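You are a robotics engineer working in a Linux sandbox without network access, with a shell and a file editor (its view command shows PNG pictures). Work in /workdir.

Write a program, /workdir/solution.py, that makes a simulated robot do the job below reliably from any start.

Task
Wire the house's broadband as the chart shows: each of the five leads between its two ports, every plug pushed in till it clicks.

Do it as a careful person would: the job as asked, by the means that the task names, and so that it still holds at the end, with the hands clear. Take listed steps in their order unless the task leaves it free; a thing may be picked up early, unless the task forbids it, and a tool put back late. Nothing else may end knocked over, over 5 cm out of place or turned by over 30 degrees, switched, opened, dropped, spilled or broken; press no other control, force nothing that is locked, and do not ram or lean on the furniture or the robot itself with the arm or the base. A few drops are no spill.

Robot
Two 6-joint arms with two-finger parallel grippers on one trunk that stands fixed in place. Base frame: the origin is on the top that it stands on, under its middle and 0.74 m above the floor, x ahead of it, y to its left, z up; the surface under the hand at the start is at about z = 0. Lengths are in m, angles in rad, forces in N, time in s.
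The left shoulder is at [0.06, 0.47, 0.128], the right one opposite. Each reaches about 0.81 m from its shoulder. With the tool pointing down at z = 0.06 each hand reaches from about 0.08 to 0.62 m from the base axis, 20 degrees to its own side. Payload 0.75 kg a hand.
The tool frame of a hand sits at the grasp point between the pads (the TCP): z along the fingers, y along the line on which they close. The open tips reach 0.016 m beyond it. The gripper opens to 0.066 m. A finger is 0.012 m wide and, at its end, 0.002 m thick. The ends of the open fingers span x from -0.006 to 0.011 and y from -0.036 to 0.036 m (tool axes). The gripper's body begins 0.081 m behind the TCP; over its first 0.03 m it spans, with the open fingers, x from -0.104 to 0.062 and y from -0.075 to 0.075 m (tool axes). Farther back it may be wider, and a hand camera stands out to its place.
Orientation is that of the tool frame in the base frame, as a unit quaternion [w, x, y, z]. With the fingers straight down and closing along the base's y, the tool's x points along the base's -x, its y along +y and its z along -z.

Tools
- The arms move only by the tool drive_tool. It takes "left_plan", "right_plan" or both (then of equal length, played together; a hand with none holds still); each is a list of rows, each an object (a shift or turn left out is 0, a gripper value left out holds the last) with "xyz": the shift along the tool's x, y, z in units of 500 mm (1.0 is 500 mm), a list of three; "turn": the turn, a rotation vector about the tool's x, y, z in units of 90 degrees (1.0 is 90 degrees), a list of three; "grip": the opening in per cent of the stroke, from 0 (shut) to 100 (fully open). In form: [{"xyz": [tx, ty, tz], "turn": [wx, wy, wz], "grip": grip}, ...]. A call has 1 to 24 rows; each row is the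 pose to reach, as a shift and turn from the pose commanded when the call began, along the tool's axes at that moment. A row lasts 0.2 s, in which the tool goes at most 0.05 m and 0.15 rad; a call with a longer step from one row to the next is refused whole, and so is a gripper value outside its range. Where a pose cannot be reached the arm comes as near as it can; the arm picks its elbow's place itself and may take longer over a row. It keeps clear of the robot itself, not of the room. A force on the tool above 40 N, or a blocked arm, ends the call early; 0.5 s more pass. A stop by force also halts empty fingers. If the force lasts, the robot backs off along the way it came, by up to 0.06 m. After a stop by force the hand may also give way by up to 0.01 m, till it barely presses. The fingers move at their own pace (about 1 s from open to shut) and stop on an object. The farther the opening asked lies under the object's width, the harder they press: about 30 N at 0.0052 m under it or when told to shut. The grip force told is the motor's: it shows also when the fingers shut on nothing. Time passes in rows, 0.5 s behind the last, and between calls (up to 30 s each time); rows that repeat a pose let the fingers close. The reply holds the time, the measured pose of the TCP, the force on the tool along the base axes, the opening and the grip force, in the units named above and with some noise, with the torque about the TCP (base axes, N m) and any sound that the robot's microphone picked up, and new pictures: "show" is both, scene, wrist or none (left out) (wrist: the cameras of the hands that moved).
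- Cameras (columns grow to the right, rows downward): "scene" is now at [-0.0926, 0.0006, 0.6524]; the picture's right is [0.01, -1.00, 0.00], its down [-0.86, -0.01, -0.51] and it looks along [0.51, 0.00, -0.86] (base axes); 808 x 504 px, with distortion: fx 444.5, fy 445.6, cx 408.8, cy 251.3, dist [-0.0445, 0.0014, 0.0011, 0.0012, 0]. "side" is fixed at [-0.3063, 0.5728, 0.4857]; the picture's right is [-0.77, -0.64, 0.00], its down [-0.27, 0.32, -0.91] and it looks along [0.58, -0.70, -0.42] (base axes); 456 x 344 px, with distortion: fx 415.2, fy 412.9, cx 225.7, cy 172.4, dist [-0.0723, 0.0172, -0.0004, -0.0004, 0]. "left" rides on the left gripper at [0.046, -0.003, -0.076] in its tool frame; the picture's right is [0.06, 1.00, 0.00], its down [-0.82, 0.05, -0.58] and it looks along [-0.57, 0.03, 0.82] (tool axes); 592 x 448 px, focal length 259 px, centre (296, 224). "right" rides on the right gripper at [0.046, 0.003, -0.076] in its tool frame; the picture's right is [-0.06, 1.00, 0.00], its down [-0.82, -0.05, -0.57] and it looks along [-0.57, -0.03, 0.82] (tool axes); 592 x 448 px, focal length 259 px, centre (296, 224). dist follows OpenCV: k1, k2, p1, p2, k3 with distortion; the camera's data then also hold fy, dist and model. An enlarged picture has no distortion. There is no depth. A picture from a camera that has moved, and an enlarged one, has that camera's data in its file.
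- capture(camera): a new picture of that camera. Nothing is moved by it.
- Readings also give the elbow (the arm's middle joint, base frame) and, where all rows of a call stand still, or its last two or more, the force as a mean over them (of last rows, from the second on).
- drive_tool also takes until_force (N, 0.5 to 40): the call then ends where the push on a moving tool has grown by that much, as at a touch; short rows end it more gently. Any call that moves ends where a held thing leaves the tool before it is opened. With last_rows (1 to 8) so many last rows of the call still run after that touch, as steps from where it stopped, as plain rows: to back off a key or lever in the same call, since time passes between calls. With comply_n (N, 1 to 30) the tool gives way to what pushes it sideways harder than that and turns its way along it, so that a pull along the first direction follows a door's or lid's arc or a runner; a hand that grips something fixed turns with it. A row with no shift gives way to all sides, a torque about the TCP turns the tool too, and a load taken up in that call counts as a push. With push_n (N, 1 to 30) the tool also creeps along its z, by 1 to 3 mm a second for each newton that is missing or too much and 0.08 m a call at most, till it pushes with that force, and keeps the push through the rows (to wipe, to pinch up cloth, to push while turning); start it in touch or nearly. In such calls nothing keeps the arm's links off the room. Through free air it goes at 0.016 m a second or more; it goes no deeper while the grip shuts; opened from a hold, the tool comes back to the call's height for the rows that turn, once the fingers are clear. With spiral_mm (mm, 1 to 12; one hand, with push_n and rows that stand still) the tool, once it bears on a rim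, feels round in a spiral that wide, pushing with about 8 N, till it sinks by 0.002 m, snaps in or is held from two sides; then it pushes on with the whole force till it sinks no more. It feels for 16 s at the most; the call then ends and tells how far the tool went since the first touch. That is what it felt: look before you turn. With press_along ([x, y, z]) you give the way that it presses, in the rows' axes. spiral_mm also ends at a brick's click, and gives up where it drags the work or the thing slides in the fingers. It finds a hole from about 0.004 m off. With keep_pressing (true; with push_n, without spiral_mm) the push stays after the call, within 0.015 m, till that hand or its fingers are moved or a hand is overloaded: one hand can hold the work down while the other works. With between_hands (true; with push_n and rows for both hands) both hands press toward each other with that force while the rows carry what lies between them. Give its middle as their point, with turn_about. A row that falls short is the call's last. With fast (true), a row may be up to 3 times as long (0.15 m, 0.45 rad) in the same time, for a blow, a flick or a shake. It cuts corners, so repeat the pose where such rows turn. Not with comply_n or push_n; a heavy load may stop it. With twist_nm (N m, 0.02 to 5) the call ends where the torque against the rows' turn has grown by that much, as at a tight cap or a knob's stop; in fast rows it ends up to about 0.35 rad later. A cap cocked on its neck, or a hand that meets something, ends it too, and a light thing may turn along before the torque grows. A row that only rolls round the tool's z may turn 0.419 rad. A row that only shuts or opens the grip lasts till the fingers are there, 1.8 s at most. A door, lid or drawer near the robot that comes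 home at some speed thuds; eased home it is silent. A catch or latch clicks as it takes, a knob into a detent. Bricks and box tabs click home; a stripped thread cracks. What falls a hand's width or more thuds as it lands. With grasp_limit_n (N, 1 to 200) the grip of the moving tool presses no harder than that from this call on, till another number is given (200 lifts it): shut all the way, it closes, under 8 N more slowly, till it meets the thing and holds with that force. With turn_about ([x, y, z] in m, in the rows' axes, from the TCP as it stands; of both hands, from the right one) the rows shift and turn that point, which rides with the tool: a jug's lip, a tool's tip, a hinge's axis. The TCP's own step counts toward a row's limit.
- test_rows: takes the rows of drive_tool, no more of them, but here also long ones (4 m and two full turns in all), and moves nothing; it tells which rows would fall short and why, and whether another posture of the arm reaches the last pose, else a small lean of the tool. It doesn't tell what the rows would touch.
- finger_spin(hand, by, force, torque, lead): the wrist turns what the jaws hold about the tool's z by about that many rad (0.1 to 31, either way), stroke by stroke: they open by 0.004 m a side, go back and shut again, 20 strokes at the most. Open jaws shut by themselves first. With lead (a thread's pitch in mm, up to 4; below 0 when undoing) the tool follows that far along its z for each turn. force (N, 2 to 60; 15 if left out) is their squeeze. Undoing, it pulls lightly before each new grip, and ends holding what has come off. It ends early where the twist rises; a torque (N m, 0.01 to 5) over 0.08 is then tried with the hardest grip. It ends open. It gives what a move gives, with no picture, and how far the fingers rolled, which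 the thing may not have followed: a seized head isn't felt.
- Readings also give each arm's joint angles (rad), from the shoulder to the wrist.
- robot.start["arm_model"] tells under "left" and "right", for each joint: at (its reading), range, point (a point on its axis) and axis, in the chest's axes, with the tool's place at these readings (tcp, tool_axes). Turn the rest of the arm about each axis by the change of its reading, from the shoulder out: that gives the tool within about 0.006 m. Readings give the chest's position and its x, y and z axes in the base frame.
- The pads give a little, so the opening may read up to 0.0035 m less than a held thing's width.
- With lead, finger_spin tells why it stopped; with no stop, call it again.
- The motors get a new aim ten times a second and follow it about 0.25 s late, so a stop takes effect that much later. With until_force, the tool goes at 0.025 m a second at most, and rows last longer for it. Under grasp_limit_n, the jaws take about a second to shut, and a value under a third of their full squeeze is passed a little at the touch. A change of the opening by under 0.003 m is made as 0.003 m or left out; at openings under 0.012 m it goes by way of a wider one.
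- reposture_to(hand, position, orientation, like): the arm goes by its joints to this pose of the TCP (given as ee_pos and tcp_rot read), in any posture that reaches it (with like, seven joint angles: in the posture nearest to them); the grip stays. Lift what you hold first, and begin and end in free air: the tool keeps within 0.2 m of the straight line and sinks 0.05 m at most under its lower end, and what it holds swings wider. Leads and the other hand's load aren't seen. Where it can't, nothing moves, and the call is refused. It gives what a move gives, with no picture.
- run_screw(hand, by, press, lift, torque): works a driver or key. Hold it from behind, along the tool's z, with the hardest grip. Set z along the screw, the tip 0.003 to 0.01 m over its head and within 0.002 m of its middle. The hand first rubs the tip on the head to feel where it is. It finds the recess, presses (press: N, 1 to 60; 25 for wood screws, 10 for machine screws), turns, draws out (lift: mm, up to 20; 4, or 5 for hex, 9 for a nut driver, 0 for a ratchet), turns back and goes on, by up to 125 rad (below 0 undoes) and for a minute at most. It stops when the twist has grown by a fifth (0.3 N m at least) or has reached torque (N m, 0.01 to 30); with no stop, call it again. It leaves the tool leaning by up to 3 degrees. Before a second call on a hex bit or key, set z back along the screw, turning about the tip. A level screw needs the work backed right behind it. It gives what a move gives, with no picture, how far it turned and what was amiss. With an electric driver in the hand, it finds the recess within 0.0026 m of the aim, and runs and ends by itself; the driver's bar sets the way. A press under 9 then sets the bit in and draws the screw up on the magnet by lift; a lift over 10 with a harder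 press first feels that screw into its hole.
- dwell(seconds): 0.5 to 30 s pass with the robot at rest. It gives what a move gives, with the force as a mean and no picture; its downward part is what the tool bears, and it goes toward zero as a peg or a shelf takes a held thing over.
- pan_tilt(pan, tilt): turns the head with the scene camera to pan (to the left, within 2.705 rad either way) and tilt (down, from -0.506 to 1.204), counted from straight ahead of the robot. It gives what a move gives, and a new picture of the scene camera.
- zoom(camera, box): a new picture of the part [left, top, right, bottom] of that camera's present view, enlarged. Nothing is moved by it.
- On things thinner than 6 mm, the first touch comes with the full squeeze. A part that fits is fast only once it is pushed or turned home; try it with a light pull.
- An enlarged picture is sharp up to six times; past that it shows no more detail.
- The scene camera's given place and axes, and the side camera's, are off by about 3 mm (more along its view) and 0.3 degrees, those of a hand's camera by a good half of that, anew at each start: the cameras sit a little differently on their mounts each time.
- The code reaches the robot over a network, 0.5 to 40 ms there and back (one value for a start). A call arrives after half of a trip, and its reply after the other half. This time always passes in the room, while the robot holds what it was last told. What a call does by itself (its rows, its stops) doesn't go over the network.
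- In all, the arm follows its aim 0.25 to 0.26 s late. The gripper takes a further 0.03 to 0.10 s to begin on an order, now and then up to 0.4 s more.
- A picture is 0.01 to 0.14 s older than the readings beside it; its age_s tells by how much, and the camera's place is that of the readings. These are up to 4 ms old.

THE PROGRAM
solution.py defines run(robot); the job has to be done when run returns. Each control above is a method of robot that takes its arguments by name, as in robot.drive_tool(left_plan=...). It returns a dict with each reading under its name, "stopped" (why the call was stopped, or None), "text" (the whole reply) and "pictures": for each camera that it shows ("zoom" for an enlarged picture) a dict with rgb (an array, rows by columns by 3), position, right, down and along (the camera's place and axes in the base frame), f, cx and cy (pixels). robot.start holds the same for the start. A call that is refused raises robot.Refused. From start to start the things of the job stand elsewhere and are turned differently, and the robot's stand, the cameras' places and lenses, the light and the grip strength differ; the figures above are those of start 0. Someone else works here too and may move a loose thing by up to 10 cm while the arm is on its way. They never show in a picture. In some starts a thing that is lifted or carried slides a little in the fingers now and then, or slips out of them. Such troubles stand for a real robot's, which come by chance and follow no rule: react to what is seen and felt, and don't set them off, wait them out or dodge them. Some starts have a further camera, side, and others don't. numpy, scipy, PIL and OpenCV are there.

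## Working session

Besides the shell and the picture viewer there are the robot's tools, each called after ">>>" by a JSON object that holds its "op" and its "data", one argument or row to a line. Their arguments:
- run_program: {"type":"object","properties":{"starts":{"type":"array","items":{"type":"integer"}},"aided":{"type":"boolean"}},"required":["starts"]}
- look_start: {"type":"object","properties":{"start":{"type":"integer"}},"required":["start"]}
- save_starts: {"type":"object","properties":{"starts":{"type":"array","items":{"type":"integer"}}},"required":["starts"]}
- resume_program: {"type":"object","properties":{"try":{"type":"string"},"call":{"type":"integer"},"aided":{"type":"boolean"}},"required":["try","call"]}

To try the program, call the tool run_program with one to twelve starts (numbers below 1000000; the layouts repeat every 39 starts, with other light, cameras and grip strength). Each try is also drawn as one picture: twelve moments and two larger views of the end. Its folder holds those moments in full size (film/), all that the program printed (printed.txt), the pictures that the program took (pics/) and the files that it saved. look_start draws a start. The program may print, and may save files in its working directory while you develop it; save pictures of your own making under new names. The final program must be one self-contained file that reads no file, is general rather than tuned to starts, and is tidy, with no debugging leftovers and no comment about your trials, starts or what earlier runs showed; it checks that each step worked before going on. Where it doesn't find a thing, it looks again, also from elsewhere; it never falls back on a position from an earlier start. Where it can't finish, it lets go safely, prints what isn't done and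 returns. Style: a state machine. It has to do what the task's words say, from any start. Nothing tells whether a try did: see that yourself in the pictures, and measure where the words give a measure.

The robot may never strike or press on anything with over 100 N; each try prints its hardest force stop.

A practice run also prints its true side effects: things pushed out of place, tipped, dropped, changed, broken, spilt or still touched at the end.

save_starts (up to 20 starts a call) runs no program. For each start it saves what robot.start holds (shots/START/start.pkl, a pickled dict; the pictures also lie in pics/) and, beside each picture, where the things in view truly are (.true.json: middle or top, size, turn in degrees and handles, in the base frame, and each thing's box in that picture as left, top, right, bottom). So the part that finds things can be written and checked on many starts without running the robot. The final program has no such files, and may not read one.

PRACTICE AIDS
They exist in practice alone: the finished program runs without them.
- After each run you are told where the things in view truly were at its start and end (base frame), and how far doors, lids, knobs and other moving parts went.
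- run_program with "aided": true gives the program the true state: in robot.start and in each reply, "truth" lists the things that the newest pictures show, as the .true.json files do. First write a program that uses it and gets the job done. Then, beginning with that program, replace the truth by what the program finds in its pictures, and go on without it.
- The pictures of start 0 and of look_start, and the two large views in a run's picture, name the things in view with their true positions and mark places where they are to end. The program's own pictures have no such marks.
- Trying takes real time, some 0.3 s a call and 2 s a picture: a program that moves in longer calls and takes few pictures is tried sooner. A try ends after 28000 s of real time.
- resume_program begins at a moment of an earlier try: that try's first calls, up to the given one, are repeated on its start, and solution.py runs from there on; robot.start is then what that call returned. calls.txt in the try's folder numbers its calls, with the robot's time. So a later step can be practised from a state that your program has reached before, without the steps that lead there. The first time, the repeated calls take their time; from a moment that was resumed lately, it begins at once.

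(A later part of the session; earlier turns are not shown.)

```bash
cd /workdir && ls && ls dev src && wc -l src/*.py && cat src/e_arm.py
```

```text
dev
pics
runs
shots
solution.py
src
start0
dev:
an1.py
an10.py
an11.py
an12.py
an2.py
an3.py
an4.py
an5.py
an6.py
an7.py
an9.py
build.py
cal.pkl
cam.py
cl.py
col.py
d1.py
few.py
fing.py
geo1.py
geo2.py
geo3.py
geo4.py
kin.py
lg.sh
lib0.py
mont.py
r1.py
rs.py
src_old1
sum.py
t1.py
t2.py
t3.py
t4.py
t5.py
t6.py
t7.py
t8.py
t9.py
tb.py
tc.py
tf.py
th.py
tr.py
ts.py
v
vis.py
x0.py

src:
a_geom.py
b_board.py
c_plug.py
d_chart.py
d_survey.py
e_arm.py
f_job.py
  200 src/a_geom.py
   96 src/b_board.py
  173 src/c_plug.py
   66 src/d_chart.py
   94 src/d_survey.py
  232 src/e_arm.py
  358 src/f_job.py
 1219 total


# ------------------------------------------------------------------- the arms

JOINTS = [0, 1, 3, 4, 5, 6]                                   # the six that move, of the seven that are read
SAG = np.array([0, 24, 17.7, 70, 46, 0]) * 1e-3               # how far a joint gives to its load (rad)
FRICTION = np.array([2.5, 1.9, 8, 3, 3.2, 2.6]) * 1e-3        # how far it trails its aim (rad),
LOADED_FRICTION = np.array([0, 15.6, 0, 0, 0, 0]) * 1e-3      # and how much farther under its load
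HAND_MIDDLE = np.array([-0.008, 0, -0.11])                    # where the hand's weight acts, tool frame
OPEN = 0.066
FINGER_TIP = np.array([[8.5, 0, 16], [-1.5, 0, 16]]) * MM     # the corners of a finger's end, tool frame


class Trouble(Exception):
    """A step did not work."""


def tool_turn(lean):
    """The tool's axes with the fingers down and leaning forward by this angle."""
    return rot((0, -lean, 0)) @ np.diag([-1.0, 1.0, -1.0])


def above(T, height):
    return pose((0, 0, height)) @ T


def behind_tool(T, distance):
    return T @ pose((0, 0, -distance))


def line(start, end, pace):
    """The poses after start on the straight way to end, at most pace apart."""
    step = difference(start, end)
    rows = int(max(1, np.ceil(norm(step[:3]) / pace), np.ceil(norm(step[3:]) / min(0.14, 4.5 * pace))))
    return [stepped(start, step * k / rows) for k in range(1, rows + 1)]


def finger_edges(width):
    """The outline of the fingers' ends, as the hand's camera sees it."""
    edges, y = Edges(), width / 2 / MM + 0.15
    for s in (-1, 1):
        scale = np.array([1, s, 1]) * MM
        edges.line(scale * [7.5, y, 16], scale * [-0.5, y, 16], (0, -s, 0), 10, 1)
        edges.line(scale * [-1.8, y, 14], scale * [-5.25, y, -6], (-1, 0, 0), 12, 1)
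        edges.line(scale * [8.7, y + 3.6, 14], scale * [10.1, y + 14.8, 0], (1, 0, 0), 12, 1)
    return edges.table()


class Chain:
    """The kinematics of an arm."""

    def __init__(self, model, chest):
        self.at = np.array(model["at"])[JOINTS]
        self.limits = np.array(model["range"])[JOINTS]
        self.points = move(chest, np.array(model["point"])[JOINTS])
        self.axes = unit(np.array(model["axis"])[JOINTS]) @ chest[:3, :3].T
        self.tool = chest @ pose(model["tcp"], rotvec(np.array(model["tool_axes"]).T))
        self.wrist = move(inv(self.tool), self.points[4])
        self.span = norm(np.diff(self.points[[1, 2, 4]], axis=0)).sum()

    def forward(self, q):
        """The tool's pose, the joints' axes and a point on each."""
        T, axes, points = np.eye(4), [], []
        for turn, axis, point in zip(rot(self.axes * (q - self.at)[:, None]), self.axes, self.points):
            axes.append(T[:3, :3] @ axis)
            points.append(move(T, point))
            T = T @ pose(point - turn @ point, turn)
        return T @ self.tool, np.array(axes), np.array(points)

    def inverse(self, T, q):
        """The joint angles for a pose, found from q on, or None."""
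        for _ in range(40):
            now, axes, points = self.forward(q)
            error = np.r_[T[:3, 3] - now[:3, 3], rotvec(T[:3, :3] @ now[:3, :3].T)]
            if norm(error) < 1e-5:
                return q
            J = np.c_[np.cross(axes, now[:3, 3] - points), axes].T
            step = np.linalg.solve(J.T @ J + 1e-4 * np.eye(6), J.T @ error)
            q = (q + step * min(1, 0.4 / norm(step))).clip(*self.limits.T)
        return None

    def lead(self, q, way):
        """How far the motors must aim beyond q for the joints to get there, each turning its way (-1 to 1)."""
        tool, axes, points = self.forward(q)
        elbow, wrist, hand = (np.cross(axes, place - points)[:, 2] for place in (points[2], points[4], move(tool, HAND_MIDDLE)))
        load = 0.5 * elbow * (np.arange(6) < 2) + 0.5 * wrist + hand
        return SAG * load + way * (FRICTION + LOADED_FRICTION * np.abs(load))

    def ease(self, T):
        """From 0 to 1: how far a pose lies from a stretched arm, a straight wrist, the joints' ends and the mast."""
        wrist = move(T, self.wrist)
        stretch = (self.span - norm(wrist - self.points[1]) - 0.006) / 0.03
        mast = (norm(wrist[:2] - [-0.06, 0]) - 0.15) / 0.04
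        if min(stretch, mast) <= 0:
            return 0.0
        q = self.inverse(T, self.at)
        if q is None:
            return 0.0
        ends = (np.abs(q[:, None] - self.limits).min() - 0.08) / 0.2
        return float(np.clip(min(stretch, mast, ends, (q[4] - 0.08) / 0.3), 0, 1))


class Arm:
    """One arm. Poses passed in and out are true ones: the readings, corrected by what the hand's camera has seen."""

    def __init__(self, robot, side):
        self.robot, self.side = robot, side
        self.sign = 1 if side == "left" else -1
        start = robot.start
        self.chain = Chain(start["arm_model"][side], pose(start["chest position"], np.array(start["chest axes"]).T))
        self.offset, self.twist, self.clicked = np.zeros(3), np.eye(3), False
        self.note(start)
        self.aim, self.aim_lost = self.read, True
        self.wide = View(start["pictures"][side])
        self.mount = self.camera = inv(self.read) @ self.wide.T
        self.white = None

    def note(self, reply):
        side = self.side
        w, x, y, z = reply[side + "_tcp_rot"]
        self.reply = reply
        self.clicked |= any(line.startswith("heard") and "snap" in line for line in reply["text"].splitlines())
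        self.read = pose(reply[side + "_ee_pos"], Rotation.from_quat([x, y, z, w]).as_matrix())
        self.force = np.array(reply[side + "_wrist_force"], float)
        self.width = reply[side + "_gripper_width"]
        self.q = np.array(reply[side + "_joint angles"])[JOINTS]

    def true(self, T):
        return pose(T[:3, 3] + self.offset, T[:3, :3] @ self.twist)

    def as_read(self, T):
        return pose(T[:3, 3] - self.offset, T[:3, :3] @ self.twist.T)

    @property
    def tool(self):
        return self.true(self.read)

    def correct(self, view, truly):
        """Takes note that the camera truly was at this pose when it took the picture."""
        read, tool = self.as_read(view.T @ inv(self.camera)), truly @ inv(self.camera)
        self.offset, self.twist = tool[:3, 3] - read[:3, 3], rot(rotvec(read[:3, :3].T @ tool[:3, :3]))

    def ease(self, *poses):
        return min(self.chain.ease(self.as_read(T)) for T in poses)

    def drive(self, aims, opening=None, **options):
        """Sends the motors through these aims (as read). Tells why it was stopped, if it was."""
        aims = [aim for a, b in zip([self.aim] + aims, aims) for aim in line(a, b, 0.048)]
        for first in range(0, len(aims), 24):
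            rows = []
            for aim in aims[first:first + 24]:
                step = difference(self.aim, aim)
                rows.append({"xyz": (step[:3] / 0.5).tolist(), "turn": (step[3:] / (np.pi / 2)).tolist()})
                if opening is not None:
                    rows[-1]["grip"] = float(np.clip(100 * opening / OPEN, 0, 100))
            self.note(self.robot.drive_tool(**{self.side + "_plan": rows}, **options))
            self.aim = aim
            if self.reply["stopped"]:
                self.aim_lost = True
                trace("stopped", self.reply["stopped"])
                return self.reply["stopped"]
        return None

    def go(self, *targets, pace=0.03, opening=None):
        """Moves in straight lines through the targets, with the motors' aims making up for sag and friction."""
        if self.aim_lost:
            self.relax()
        aims, start, q = [], self.read, self.q
        for target in map(self.as_read, targets):
            places = [start] + line(start, target, pace)
            postures = []
            for place in places:
                q = self.chain.inverse(place, q)
                if q is None:
                    raise Trouble(f"the {self.side} arm does not reach that far")
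                postures.append(q)
            ways = (np.diff(postures, axis=0) * len(places) / 0.002).clip(-1, 1)
            aims += [self.chain.forward(q + self.chain.lead(q, way))[0] for q, way in zip(postures, [0.8 * ways[0], *ways])]
            start = target
        return self.drive(aims + aims[-1:], opening)

    def relax(self):
        """Takes all push off the tool where it stands. After this the motors' aim is known again."""
        q = self.chain.inverse(self.read, self.q)
        q = self.q if q is None else q
        like = np.zeros(7)
        like[JOINTS] = q + self.chain.lead(q, 0)
        aim = self.chain.forward(like[JOINTS])[0]
        self.note(self.robot.reposture_to(hand=self.side, position=aim[:3, 3].tolist(), like=like.tolist(),
                                          orientation=np.roll(Rotation.from_matrix(aim[:3, :3]).as_quat(), 1).tolist()))
        self.aim, self.aim_lost = aim, False

    def grip(self, opening):
        self.drive([self.aim], opening)

    def push(self, tip, direction, force, **options):
        """Pushes the tip of a held thing this way, giving way to the sides."""
        self.drive([self.aim] * (3 if "spiral_mm" in options else 12), push_n=force, comply_n=1,
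                   press_along=(self.tool[:3, :3].T @ direction).tolist(), turn_about=tip.tolist(), **options)
        self.aim_lost = True

    def park(self):
        """Goes up and aside, out of the head camera's view of the table."""
        self.go(above(self.tool, max(0.13 - self.tool[2, 3], 0)), pose((0.24, self.sign * 0.45, 0.22), tool_turn(0)))
        self.grip(OPEN)

    def look(self, at, zoom):
        """A picture of the hand's camera, enlarged about a point, with the mask of what the fingers hide."""
        size = np.array([self.wide.width, self.wide.height])
        half = size / (2 * zoom)
        middle = self.wide.pixels(move(inv(self.tool @ self.camera), at)).clip(half, size - half)
        box = np.r_[middle - half, middle + half].round().astype(int).tolist()
        view = View(self.robot.zoom(camera=self.side, box=box)["pictures"]["zoom"])
        view.T = self.true(view.T @ inv(self.mount)) @ self.camera
        hidden = np.zeros((view.height, view.width), np.uint8)
        inner = max(self.width, 0.014) / 2 / MM - 0.3
        finger = np.array([[9, inner, 16.3], [-1.8, inner, 16.3], [-16.5, inner, -70], [-16.5, inner + 200, -70],
                           [15, inner + 47, -40]]) * MM
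        for s in (-1, 1):
            corners = view.pixels(move(inv(self.camera), finger * [1, s, 1]))
            cv2.fillPoly(hidden, [corners.round().astype(np.int32)], 1)
        return view, hidden.astype(np.float32)

    def find_fingers(self):
        """Finds how the camera sits on the hand, from where it sees the open fingers; tells whether it could."""
        view, _ = self.look(move(self.tool, FINGER_TIP[1]), 1.8)
        table, given = finger_edges(self.width), inv(self.mount)
        fit = fit_edges(view, given, lambda _: table, (given, np.full(6, 0.003)), np.array([7, 5, 3, 2, 1.5, 1]) * MM)
        trace("fingers", self.side, fit.share(), difference(given, fit.T), view=view, fits=[fit])
        if fit.share() > 0.75:
            self.camera = inv(fit.T)
        return fit.share() > 0.75
```

```bash
cd /workdir && cat src/f_job.py
```

```text
# -------------------------------------------------------------------- the job

LEANS = np.array([30, 25, 35, 20, 40]) * DEG
CARRY_HEIGHT = 0.088
HEAD_POSES = [(0, 0.9), (0.3, 0.9), (-0.3, 0.9), (0, 0.7), (0, 1.1)]
CLEAR_BY = 0.052    # how far the hand comes and goes along its fingers, so as to pass the plugs in the ports
ENTERED = 4 * MM
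MOST_ROUNDS = 18


def grasp_pose(lean, back=0.0):
    """The tool in a plug's frame, with the finger ends just above the table and behind the boot's front."""
    corners = FINGER_TIP @ tool_turn(lean).T
    return pose((-5.7 * MM - back - corners[:, 0].max(), 0, -4.8 * MM - corners[:, 2].min()), tool_turn(lean))


def ahead(T, distance):
    return T @ pose((distance, 0, 0))


def level(T):
    return flat_pose(*T[:3, 3], yaw_of(T))


@dataclass
class Step:
    """One errand: an arm takes a plug to its port, or to a place on the table."""
    plug: Plug
    port: str
    arm: Arm
    grasp: np.ndarray
    cost: float
    place: np.ndarray = None


class Job:
    """The state machine. Each state does its part, checks it and gives the next state."""

    def __init__(self, robot):
        self.robot, self.head = robot, Head(robot)
        self.arms = [Arm(robot, "left"), Arm(robot, "right")]
        self.board = self.chart = self.table = self.step = self.arm = self.held = None
        self.wired, self.failures, self.rounds, self.attempts = set(), [], 0, 0

    def run(self):
        state = self.clear_view
        while state:
            trace("state", state.__name__)
            try:
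                state = state()
            except (Trouble, self.robot.Refused) as trouble:
                print(f"{state.__name__}: {trouble}")
                trace("trouble", state.__name__, str(trouble))
                state = self.recover if self.step and state != self.recover else None
        if self.chart is None:
            print("Not done: no lead is wired.")
        for colour, ports in (self.chart or {}).items():
            for port in set(ports) - self.wired:
                print(f"Not done: the {colour} lead is not in {port}.")

    # Getting to know the place

    def clear_view(self):
        for arm in self.arms:
            arm.park()
        return self.find_board

    def find_board(self):
        for pan, tilt in HEAD_POSES:
            self.head.turn(pan, tilt)
            self.board = find_board(self.head.zoom(grid([0.33, 0.53], [-0.42, 0.38], [PORT_HEIGHT])))
            if self.board is not None:
                trace("board", self.board[:3, 3], yaw_of(self.board))
                return self.read_chart
        raise Trouble("the ports were not found")

    def read_chart(self):
        corners = move(self.board, grid([CHART_BEHIND], [-0.36, 0.24], [-0.03, 0.32]))
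        for pan, tilt in HEAD_POSES:
            self.head.turn(pan, tilt)
            self.chart = read_chart(self.head.zoom(corners), self.board)
            if self.chart:
                return self.calibrate
        raise Trouble("the chart could not be read")

    def calibrate(self):
        """Each hand looks at its fingers and at the ports, to learn how it lies beside its readings."""
        for arm in self.arms:
            middle = PORTS["LAN 2"] + 0.01 if arm.sign > 0 else (PORTS["ROOM 2"] + PORTS["ROOM 3"]) / 2
            fingers = arm.find_fingers()
            for back, aside in ((0.12, 0), (0.15, 0.02), (0.10, 0.01)):
                place = self.board @ pose((-back, middle + arm.sign * aside, 0.045), tool_turn(25 * DEG))
                arm.go(place)
                fingers = fingers or arm.find_fingers()
                view, hidden = arm.look(move(self.board, [0, middle, 0]), 1.8)
                fit = sight_ports(view, hidden, arm.camera, self.board, PORTS, np.r_[[8 * MM] * 3, 2 * DEG, 2 * DEG, 3 * DEG])
                if fingers and fit.share() > 0.8 and fit.agree.sum() > 200:
                    break
            else:
                arm.park()
                raise Trouble(f"the {arm.side} hand did not see the ports")
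            arm.correct(view, self.board @ inv(fit.T))
            trace("calibrated", arm.side, np.r_[arm.offset, rotvec(arm.twist)], view=view, fits=[fit])
            arm.park()
        return self.survey

    # Choosing what to do next

    def survey(self):
        self.step = None
        self.rounds += 1
        if len(self.wired) == len(PORTS):
            return None
        if self.rounds > MOST_ROUNDS:
            raise Trouble("too many tries")
        for pan, tilt in HEAD_POSES:
            self.head.turn(pan, tilt)
            views = [self.head.zoom(grid([0.06, self.board[0, 3]], ys, [0])) for ys in ([-0.52, 0.03], [-0.03, 0.52])]
            self.table = Survey(views, self.board)
            steps = [step for colour in self.chart for step in self.steps_for(colour)]
            trace("survey", survey=self.table, steps=steps)
            if steps:
                self.step = min(steps, key=lambda step: step.cost)
                self.arm = self.step.arm
                trace("step", self.step.plug.colour, self.step.port, self.arm.side, self.step.place is not None)
                return self.hover
        raise Trouble("no loose plug was found")

    def loose_plugs(self, colour):
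        plugs = [plug for plug in self.table.plugs[colour] if plug.score > (0.7 if colour == "grey" else 0.6)]
        return [plug for plug in plugs if self.table.at(self.table.open, move(plug.T, BOOT.mean(0))) > 0.5]

    def steps_for(self, colour):
        ports = [port for port in self.chart[colour] if port not in self.wired]
        plugs = self.loose_plugs(colour)[:len(ports)]
        if len(plugs) == 2:
            left = plugs[0].T[:3, 1] + plugs[1].T[:3, 1]
            pairs = zip(sorted(plugs, key=lambda plug: -plug.T[:3, 3] @ left), ports)
        else:
            pairs = itertools.product(plugs, ports)
        steps = []
        for plug, port in pairs:
            step = self.direct_step(plug, port) or self.staging_step(plug, port)
            if step:
                way = norm(port_pose(self.board, port)[:2, 3] - plug.T[:2, 3])
                step.cost += way / 0.1 + 10 * self.table.crowding(plug.T, colour) + 3 * (len(plugs) < len(ports))
                step.cost += 2 * len(ports) + 2 * self.failures.count(port)
                steps.append(step)
        return steps

    def port_ease(self, arm, port, grasp):
        seat = port_pose(self.board, port)
        return arm.ease(seat @ grasp, ahead(seat, -0.05) @ grasp)

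    def direct_step(self, plug, port):
        steps = []
        for arm, (rank, lean) in itertools.product(self.arms, enumerate(LEANS)):
            grasp = grasp_pose(lean)
            ease = min(arm.ease(plug.T @ grasp, behind_tool(plug.T @ grasp, CLEAR_BY)), self.port_ease(arm, port, grasp))
            if ease > 0.3:
                lever = abs(port_pose(self.board, port)[1, 3] - arm.chain.points[0][1])
                steps.append(Step(plug, port, arm, grasp, 1 - ease + 0.05 * rank + lever))
        return min(steps, key=lambda step: step.cost, default=None)

    def staging_step(self, plug, port):
        """A step that lays the plug down where an arm that reaches its port can take it."""
        grasps = [grasp_pose(lean) for lean in LEANS]
        taker = max(self.arms, key=lambda arm: self.port_ease(arm, port, grasps[0]))
        arm, grasp = max(itertools.product(self.arms, grasps), key=lambda pair: pair[0].ease(
            plug.T @ pair[1], above(plug.T, 0.05) @ pair[1]))
        if arm.ease(plug.T @ grasp) == 0:
            return None
        places = [flat_pose(x, y, LYING_HEIGHT, yaw) for x, y, yaw in grid(
            self.board[0, 3] - np.arange(0.08, 0.2, 0.015), np.arange(-0.12, 0.121, 0.015), [0])]
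        costs = [10 * self.table.crowding(place, plug.colour, 8 * MM) + norm(place[:2, 3] - plug.T[:2, 3]) / 0.1
                 for place in places]
        for k in np.argsort(costs):
            spare = pose((0, 0.02 * taker.sign, 0))
            if arm.ease(places[k] @ grasp) > 0.5 and taker.ease(inv(spare) @ places[k] @ grasps[0]) > 0.7:
                return Step(plug, port, arm, grasp, 2.0, places[k])
        return None

    # Taking a plug

    def see_plug(self, expected, reach, turn):
        """Looks for the step's plug on the table, near where it is expected. Gives its pose."""
        arm, colour = self.arm, self.step.plug.colour
        view, hidden = arm.look(move(expected, BOOT.mean(0)), 2.5)
        arm.white = np.median(view.rgb[hidden < 0.5], 0)
        to_camera = inv(view.T)
        T = to_camera @ expected
        tones = Tones(view, arm.white, T[2, 3], hidden)
        across = np.arange(-reach, reach + MM, 1.3 * MM)
        shifts = grid(across, across, np.array([-0.3, 0, 0.3]) * reach) @ to_camera[:3, :3].T
        poses = [T @ pose(turn=(0, 0, yaw)) for yaw in np.arange(-turn, turn + DEG, 6 * DEG)]
        score, T = best_poses(tones, poses, shifts, colour, 1)[0]
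        fit, contacts = fit_plug(tones, T, colour, [5 * MM] * 3 + [5 * DEG, 5 * DEG, 6 * DEG], 4 * MM)
        trace("plug", score, contacts, fit.share(), difference(expected, view.T @ fit.T), view=view, fits=[fit])
        if score < 0.6 or fit.share() < 0.5:
            raise Trouble(f"the {colour} plug is not where it was seen")
        return view.T @ fit.T

    def hover(self):
        arm, step = self.arm, self.step
        near, far = (behind_tool(step.plug.T @ step.grasp, distance) for distance in (0.028, CLEAR_BY))
        if arm.go(above(far, 0.06), far, near, opening=0.044):
            raise Trouble("the hand was stopped on its way to the plug")
        step.plug.T = level(self.see_plug(step.plug.T, 0.02, 12 * DEG))
        return self.descend

    def descend(self):
        arm, plug, grasp = self.arm, self.step.plug, self.step.grasp
        arm.go(behind_tool(plug.T @ grasp, 0.016), pace=0.008, opening=0.026)
        plug.T = level(self.see_plug(plug.T, 0.006, 6 * DEG))
        for distance in (0.016, 0.007, 0):
            target = behind_tool(plug.T @ grasp, distance)
            stopped = arm.go(target, pace=0.004, opening=0.021)
            error = difference(target @ inv(grasp), arm.tool @ inv(grasp))
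            trace("down", error, arm.force)
            if stopped or norm(error[:3]) > 3.5 * MM:
                raise Trouble("the fingers did not get down beside the plug")
        return self.grasp

    def grasp(self):
        arm = self.arm
        arm.grip(0)
        trace("width", arm.width)
        if not 0.0118 < arm.width < 0.0145:
            raise Trouble("the fingers did not close on the plug alone")
        error = difference(self.step.plug.T, arm.tool @ inv(self.step.grasp))
        self.held = inv(self.step.grasp) @ pose((-error[0], 0, -error[2]))
        return self.lift

    def see_held(self, view, reach):
        """Finds anew how the plug sits in the fingers."""
        arm, colour = self.arm, self.step.plug.colour
        if arm.width < 0.009:
            raise Trouble("the plug has slipped out of the fingers")
        T = inv(arm.camera) @ self.held
        tones = Tones(view, arm.white, T[2, 3])
        fit, contacts = fit_plug(tones, T, colour, [3 * MM, 2 * MM, 3 * MM, 1 * DEG, 10 * DEG, 1 * DEG], reach)
        trace("held", contacts, fit.share(), difference(inv(self.step.grasp), arm.camera @ fit.T), view=view, fits=[fit])
        if not contacts:
            raise Trouble("the plug does not sit in the fingers as it should")
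        self.held = arm.camera @ fit.T

    def lift(self):
        arm = self.arm
        clear = behind_tool(arm.tool, CLEAR_BY)
        if arm.go(clear, above(clear, CARRY_HEIGHT - (clear @ self.held)[2, 3]), pace=0.015):
            raise Trouble("the lead is caught")
        if self.step.place is not None:
            return self.lay_down
        self.see_held(arm.look(move(arm.tool @ self.held, CONTACTS), 3.5)[0], 6 * MM)
        return self.carry

    def lay_down(self):
        arm, place = self.arm, self.step.place
        arm.go(above(place, CARRY_HEIGHT - LYING_HEIGHT) @ inv(self.held), above(place, 0.012) @ inv(self.held), pace=0.02)
        arm.go(above(place, 0.002) @ inv(self.held), pace=0.004)
        return self.let_go

    # Plugging it in

    def tip_error(self):
        """Where the held plug's tip lies in the frame of its port."""
        return difference(port_pose(self.board, self.step.port), self.arm.tool @ self.held @ TIP)

    def carry(self):
        arm, port = self.arm, port_pose(self.board, self.step.port)
        tip = inv(self.held @ TIP)
        via = above(ahead(port, -0.035), CARRY_HEIGHT - PORT_HEIGHT)
        clear = min(-0.035 - move(inv(port), (arm.tool @ self.held @ TIP)[:3, 3])[0], 0)
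        if arm.go(pose(port[:3, 0] * clear) @ arm.tool, via @ tip, ahead(port, -0.026) @ tip, pace=0.022):
            raise Trouble("the lead is caught")
        self.attempts = 0
        self.sight(4 * MM, 24)
        return self.line_up

    def sight(self, spread, least):
        """Sees the held plug and its port in one picture, and corrects the poses of both."""
        arm, port = self.arm, self.step.port
        view, hidden = arm.look(move(arm.tool @ self.held, CONTACTS + [0, 0, 0.004]), 3.5)
        self.see_held(view, 5 * MM)
        hidden = np.maximum(hidden, plug_mask(view, inv(arm.camera) @ self.held))
        fit = sight_ports(view, hidden, arm.camera, self.board, [port], np.r_[[spread] * 3, [spread / 0.25] * 3])
        before = arm.tool
        if fit.agree.sum() >= least and fit.share() > 0.6:
            arm.correct(view, self.board @ inv(fit.T))
        trace("sight", fit.agree.sum(), fit.share(), difference(before, arm.tool), self.tip_error(), view=view, fits=[fit])
        if least > 20 and (fit.agree.sum() < least or fit.share() <= 0.6):
            raise Trouble(f"{port} is not in sight")

    def line_up(self):
        """Brings the tip up to the port. What it is off by at the first halt is allowed for at the second."""
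        arm, port = self.arm, port_pose(self.board, self.step.port)
        self.attempts += 1
        arm.go(ahead(port, -0.009) @ inv(self.held @ TIP), pace=0.004)
        error = self.tip_error() + [0.009, 0, 0, 0, 0, 0]
        trace("at", error)
        self.sight(1.2 * MM, 16)
        arm.go(stepped(ahead(port, -0.003), -0.6 * error.clip(-1.5 * MM, 1.5 * MM)) @ inv(self.held @ TIP), pace=0.002)
        error = self.tip_error()
        trace("try", error)
        return self.insert if np.abs(error[1:3]).max() < 2 * MM and np.abs(error[3:]).max() < 2 * DEG else self.back_off

    def insert(self):
        """Feels for the hole and pushes till the plug clicks."""
        arm, port = self.arm, port_pose(self.board, self.step.port)
        arm.clicked = False
        for force, feeling in ((22, {"spiral_mm": 2.5}), (22, {}), (27, {})):
            arm.push((self.held @ TIP)[:3, 3], port[:3, 0], force, **feeling)
            trace("push", force, self.tip_error(), arm.force, arm.clicked)
            if arm.clicked or self.tip_error()[0] < ENTERED:
                break
        arm.relax()
        trace("relaxed", self.tip_error(), arm.force)
        if not arm.clicked:
            return self.back_off
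        self.wired.add(self.step.port)
        return self.let_go

    def back_off(self):
        arm, port = self.arm, port_pose(self.board, self.step.port)
        arm.go(pose(port[:3, 0] * (-0.022 - self.tip_error()[0])) @ arm.tool, pace=0.004)
        trace("back", self.tip_error())
        if self.attempts == 4:
            raise Trouble(f"the plug did not go into {self.step.port}")
        self.sight(1.5 * MM, 16)
        return self.line_up

    def let_go(self):
        arm = self.arm
        arm.grip(0.021)
        self.held = None
        arm.go(behind_tool(arm.tool, CLEAR_BY), pace=0.01)
        arm.park()
        return self.survey

    def recover(self):
        """Gets the hand free after a step that failed, with what it holds laid down."""
        arm = self.arm
        self.failures.append(self.step.port)
        arm.relax()
        if self.held is not None and arm.width > 0.003:
            plug = arm.tool @ self.held
            if plug[2, 3] > 0.03:
                back = min(-0.09 - move(inv(self.board), plug[:3, 3])[0], 0)
                plug = pose(self.board[:3, 0] * back) @ plug
                arm.go(plug @ inv(self.held), pace=0.015)
                arm.go(flat_pose(*plug[:2, 3], 0.012, yaw_of(plug)) @ inv(self.held), pace=0.015)
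        return self.let_go


def run(robot):
    Job(robot).run()
```

```bash
cd /workdir && cat src/a_geom.py src/b_board.py
```

```text
import itertools
from dataclasses import dataclass

import cv2
import numpy as np
from scipy import ndimage
from scipy.optimize import linear_sum_assignment
from scipy.spatial.transform import Rotation

MM = 0.001
DEG = np.pi / 180


# ------------------------------------------------------------------ geometry

def rot(vector):
    return Rotation.from_rotvec(vector).as_matrix()


def rotvec(matrix):
    return Rotation.from_matrix(matrix).as_rotvec()


def pose(position=(0, 0, 0), turn=(0, 0, 0)):
    """A 4 x 4 pose from a position and a rotation vector or matrix."""
    T = np.eye(4)
    T[:3, :3] = turn if np.ndim(turn) == 2 else rot(turn)
    T[:3, 3] = position
    return T


def flat_pose(x, y, z, yaw):
    return pose((x, y, z), (0, 0, yaw))


def inv(T):
    return pose(-T[:3, :3].T @ T[:3, 3], T[:3, :3].T)


def move(T, points):
    return np.asarray(points) @ T[:3, :3].T + T[:3, 3]


def difference(A, B):
    """Shift and turn that take pose A to pose B, along the axes of A."""
    D = inv(A) @ B
    return np.r_[D[:3, 3], rotvec(D[:3, :3])]


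def stepped(T, step):
    return T @ pose(step[:3], step[3:])


def spread_at(T, spread):
    """The covariance of a small step in one frame, given its spreads in a frame that lies at T in it."""
    R = T[:3, :3]
    A = np.block([[R, np.cross(T[:3, 3], R.T).T], [np.zeros((3, 3)), R]]) * spread
    return A @ A.T


def yaw_of(T):
    return np.arctan2(T[1, 0], T[0, 0])


def wrap(angle):
    return (angle + np.pi) % (2 * np.pi) - np.pi


def unit(v):
    return v / np.maximum(np.linalg.norm(v, axis=-1, keepdims=True), 1e-12)


def norm(v):
    return np.linalg.norm(v, axis=-1)


def grid(*axes):
    return np.stack(np.meshgrid(*axes, indexing="ij"), -1).reshape(-1, len(axes))


def blur(image, sigma):
    return cv2.GaussianBlur(np.asarray(image, np.float32), (0, 0), sigma)


def logs(rgb):
    return np.log(np.asarray(rgb, np.float32) + 5)


class View:
    """A picture without distortion, and the pose that is read for its camera."""

    def __init__(self, picture):
        self.rgb = np.asarray(picture["rgb"], np.float32)[..., :3]
        self.height, self.width = self.rgb.shape[:2]
        self.f = float(picture["f"])
        self.centre = np.array([picture["cx"], picture["cy"]], float) - 0.5
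        axes = np.array([picture["right"], picture["down"], picture["along"]], float).T
        self.T = pose(picture["position"], rot(rotvec(axes)))

    def pixels(self, points):
        """Where points, given in the camera's frame, fall in the picture."""
        return self.f * points[..., :2] / np.maximum(points[..., 2:], 1e-3) + self.centre

    def inside(self, pixels, margin=1):
        u, v = pixels[..., 0], pixels[..., 1]
        return (u >= margin) & (u <= self.width - 1 - margin) & (v >= margin) & (v <= self.height - 1 - margin)


def sample(image, pixels):
    """Bilinear samples of an image at an array of (column, row) places."""
    flat = np.asarray(pixels, np.float32).reshape(-1, 2)
    padded = np.zeros((-(-len(flat) // 1024) * 1024, 2), np.float32)
    padded[:len(flat)] = flat
    out = cv2.remap(image, padded.reshape(-1, 1024, 2), None, cv2.INTER_LINEAR, borderMode=cv2.BORDER_REPLICATE)
    return out.reshape((-1,) + image.shape[2:])[:len(flat)].reshape(pixels.shape[:-1] + image.shape[2:])


# -------------------------------------------------------------- edge fitting

class Edges:
    """Points on a model's edges: place, direction, the side that counts as outward, the step in
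    brightness expected that way (0: any change of colour), how far to search at most, and a tag."""

    def __init__(self):
        self.parts = []

    def line(self, start, end, outward, count, step=0, reach=1.0, tag=0):
        start, end = np.array(start, float), np.array(end, float)
        places = start + (end - start) * ((np.arange(count) + 0.5) / count)[:, None]
        self.parts.append(np.c_[places, np.tile(np.r_[unit(end - start), outward, step, reach, tag], (count, 1))])

    def table(self):
        return np.vstack(self.parts) if self.parts else np.zeros((0, 12))


def find_edges(view, T, table, reach, hidden=None):
    """Looks across each model edge for the picture's edge. Gives the image normals, the places found,
    which points could be looked at and which of them showed an edge."""
    points = move(T, table[:, :3])
    pixels = view.pixels(points)
    along = unit(view.pixels(move(T, table[:, :3] + 1e-4 * table[:, 3:6])) - pixels)
    normal = along[:, ::-1] * [1, -1]
    outward = view.pixels(move(T, table[:, :3] + 1e-4 * table[:, 6:9])) - pixels
    normal *= np.where((normal * outward).sum(1) < 0, -1, 1)[:, None]
    limit = np.maximum(np.minimum(reach, table[:, 10]) * view.f / points[:, 2].clip(0.02), 1.6)
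    half = int(min(limit.max(), 40)) + 3
    offsets = np.arange(-half, half + 1.0)
    lines = pixels[:, None] + offsets[:, None] * normal[:, None]
    profile = sum(sample(view.rgb, lines + k * along[:, None]) for k in (-1.2, 0, 1.2)) / 3
    slope = ndimage.gaussian_filter1d(profile, 0.8, axis=1, order=1)
    strength = np.where(table[:, 9:10] == 0, norm(slope) / np.sqrt(3), slope.mean(2) * table[:, 9:10])
    peak = np.zeros(strength.shape, bool)
    peak[:, 1:-1] = (strength[:, 1:-1] >= strength[:, :-2]) & (strength[:, 1:-1] > strength[:, 2:])
    peak &= (np.abs(offsets) <= limit[:, None]) & (strength > 1.5)
    merit = np.where(peak, np.sqrt(strength.clip(0)) * np.exp(-0.7 * (offsets / limit[:, None]) ** 2), 0)
    best = merit.argmax(1).clip(1, len(offsets) - 2)
    rows = np.arange(len(table))
    a, b, c = (strength[rows, best + k] for k in (-1, 0, 1))
    shift = offsets[best] + (0.5 * (a - c) / np.minimum(a - 2 * b + c, -1e-6)).clip(-1, 1)
    visible = view.inside(pixels, 3) & (points[:, 2] > 0.02)
    if hidden is not None:
        visible &= sample(hidden, pixels) < 0.5
    return normal, pixels + shift[:, None] * normal, visible, visible & (merit[rows, best] > 0)


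class Fit:
    """A model's pose in the camera's frame, and how well the picture bears it out."""

    def __init__(self, T, table, visible, agree, information):
        self.T, self.table, self.visible, self.agree, self.information = T, table, visible, agree, information

    def share(self, *tags):
        """The share of the visible edge points, of these tags or of all, that lie on edges."""
        chosen = self.visible & (np.isin(self.table[:, 11], tags) if tags else True)
        return (self.agree & chosen).sum() / max(chosen.sum(), 6)

    def count(self, *tags):
        return int((self.agree & np.isin(self.table[:, 11], tags)).sum())


def fit_edges(view, T, model, prior, reaches, hidden=None):
    """Moves the pose T (model to camera) till the edges of model(T) lie on the picture's.
    prior is (pose, spread or covariance of its six coordinates); reaches are search widths in m."""
    mean, spread = prior
    belief = np.linalg.inv(spread) if np.ndim(spread) == 2 else np.diag(1 / np.square(spread))
    for reach in reaches:
        table = model(T)
        normal, found, visible, seen = find_edges(view, T, table, reach, hidden)
        tolerance = max(0.4 * reach * view.f / max(T[2, 3], 0.03), 0.7)
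        for _ in range(4):
            points = move(T, table[:, :3])
            error = ((found - view.pixels(points)) * normal).sum(1)
            pull = np.c_[normal, -(normal * points[:, :2]).sum(1) / points[:, 2]] * view.f / points[:, 2:]
            pull = pull @ T[:3, :3]
            J = np.c_[pull, np.cross(table[:, :3], pull)]
            weight = seen / (1 + (error / tolerance) ** 2) ** 2 / (2 * tolerance) ** 2
            information = J.T @ (J * weight[:, None])
            T = stepped(T, np.linalg.solve(information + belief, J.T @ (weight * error) + belief @ difference(T, mean)))
    error = ((found - view.pixels(move(T, table[:, :3]))) * normal).sum(1)
    return Fit(T, table, visible, seen & (np.abs(error) < 1.5 * tolerance), information)


# ------------------------------------------------------------------ the board
# Its frame: origin in the middle of the port LAN 2, x into the ports, y to the left, z up.

PORTS = {"LINE": 181.2 * MM, "WAN": 80 * MM}
PORTS.update({f"LAN {k + 1}": (34 - 34 * k) * MM for k in range(4)})
PORTS.update({f"ROOM {k + 1}": (-165.7 - 42 * k) * MM for k in range(4)})
PORT_Y = np.array(list(PORTS.values()))
FACE_STEP = np.array([-1 if name[1:3] == "AN" else 1 for name in PORTS])  # the router's face is the dark one
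PORT_HEIGHT = 0.055
BOARD_ENDS = (-0.345, 0.25)


def port_pose(board, name):
    return board @ pose((0, PORTS[name], 0))


def port_edges(names):
    """The edges of these ports' holes and frames, tagged with the port's number."""
    edges = Edges()
    for number, name in enumerate(PORTS):
        if name not in names:
            continue
        y = PORTS[name]
        for x, w, h, step in ((-0.4 * MM, 6.5 * MM, 4.5 * MM, 1), (0, 11 * MM, 8.5 * MM, FACE_STEP[number])):
            for s in (-1, 1):
                edges.line((x, y + s * w, -0.85 * h), (x, y + s * w, 0.85 * h), (0, s, 0), 8, step, 3 * MM, number)
                edges.line((x, y - 0.85 * w, s * h), (x, y + 0.85 * w, s * h), (0, 0, s), 10, step, 3 * MM, number)
    return edges.table()


def port_scores(view, poses, table, hidden=None):
    """For each pose of the board (to the camera): how much of these edges the picture shows."""
    middle = poses[len(poses) // 2]
    table = table[view.inside(view.pixels(move(middle, table[:, :3])), -view.width / 3)][1::4]
    if len(table) == 0:
        return np.zeros(len(poses))
    points = (table[:, None, :3] + [[-1.2 * MM], [1.2 * MM]] * table[:, None, 6:9]).astype(np.float32)
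    distance = move(middle, table[:, :3])[:, 2].mean()
    grey = logs(blur(view.rgb.mean(2), max(0.6, 0.5 * MM * view.f / distance)))
    scores = []
    for part in np.array_split(poses.astype(np.float32), len(poses) // 2000 + 1):
        pixels = view.pixels(np.einsum("nij,pkj->npki", part[:, :3, :3], points, optimize=True)
                             + part[:, None, None, :3, 3])
        tones, usable = sample(grey, pixels), view.inside(pixels)
        if hidden is not None:
            usable &= sample(hidden, pixels) < 0.5
        steps = (tones[..., 1] - tones[..., 0]) * table[:, 9]
        scores.append(((steps.clip(-0.3, 0.3) - 0.05) * usable.all(2)).sum(1))
    return np.concatenate(scores)


def shifted(poses, shifts):
    """Each pose moved by each shift."""
    out = np.repeat(np.asarray(poses), len(shifts), 0)
    out[:, :3, 3] += np.tile(shifts, (len(poses), 1))
    return out


def find_board(view):
    """The board's pose from a picture of the head camera, or None."""
    to_camera = inv(view.T)
    xs, ys = np.arange(0.25, 0.65, MM), np.arange(-0.6, 0.6, MM)
    places = np.c_[grid(xs, ys), np.full(len(xs) * len(ys), PORT_HEIGHT)]
    grey = logs(blur(view.rgb.mean(2), 0.7))

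    def tone(dy, dz):
        return sample(grey, view.pixels(move(to_camera, places + [0, dy * MM, dz * MM]))).reshape(len(xs), len(ys))

    frame = np.min([tone(9, 0), tone(-9, 0), tone(0, 6.7), tone(0, -6.7)], 0)
    holes = (frame - np.max([tone(3, 0), tone(-3, 0)], 0)).clip(0, 0.4)
    candidates = []
    for yaw in np.arange(-15, 15.1, 0.4) * DEG:
        total = sum(np.roll(holes, (round(np.sin(yaw) * y / MM), -round(np.cos(yaw) * y / MM)), (0, 1)) for y in PORT_Y)
        i, j = np.unravel_index(total.argmax(), total.shape)
        candidates.append(to_camera @ flat_pose(xs[i], ys[j], PORT_HEIGHT, yaw))
    table = port_edges(PORTS)
    T = candidates[port_scores(view, np.array(candidates), table).argmax()]
    fit = fit_edges(view, T, lambda _: table, (T, [0.01, 0.01, 1e-4, 1e-3, 1e-3, 0.05]), np.array([2.5, 1.5, 1]) * MM)
    found = sum(fit.share(number) > 0.4 for number in range(len(PORTS)))
    return view.T @ fit.T if found >= 9 and fit.share() > 0.6 else None


def sight_ports(view, hidden, camera, board, names, spread):
    """Fits these ports in a picture of a hand's camera. spread tells how far the tool's pose may be off."""
    to_camera, in_tool = inv(camera), camera @ inv(view.T) @ board
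    reach = 3 * spread[0]
    across = np.linspace(-reach, reach, 1 + 2 * int(np.ceil(reach / MM)))
    turns = np.arange(-int(spread[5] / DEG), int(spread[5] / DEG) + 1) * 2.5 * DEG
    shifts = grid(across, across, [-reach / 2, 0, reach / 2])
    poses = shifted([to_camera @ pose(turn=(0, 0, turn)) @ in_tool for turn in turns], shifts)
    table = port_edges(names)
    scores = port_scores(view, poses, table, hidden) - 0.5 * (np.tile(norm(shifts), len(turns)) / reach) ** 2
    prior = to_camera @ in_tool, spread_at(inv(in_tool), spread)
    return fit_edges(view, poses[scores.argmax()], lambda _: table, prior, np.array([2, 1.4, 1, 0.7]) * MM, hidden)
```

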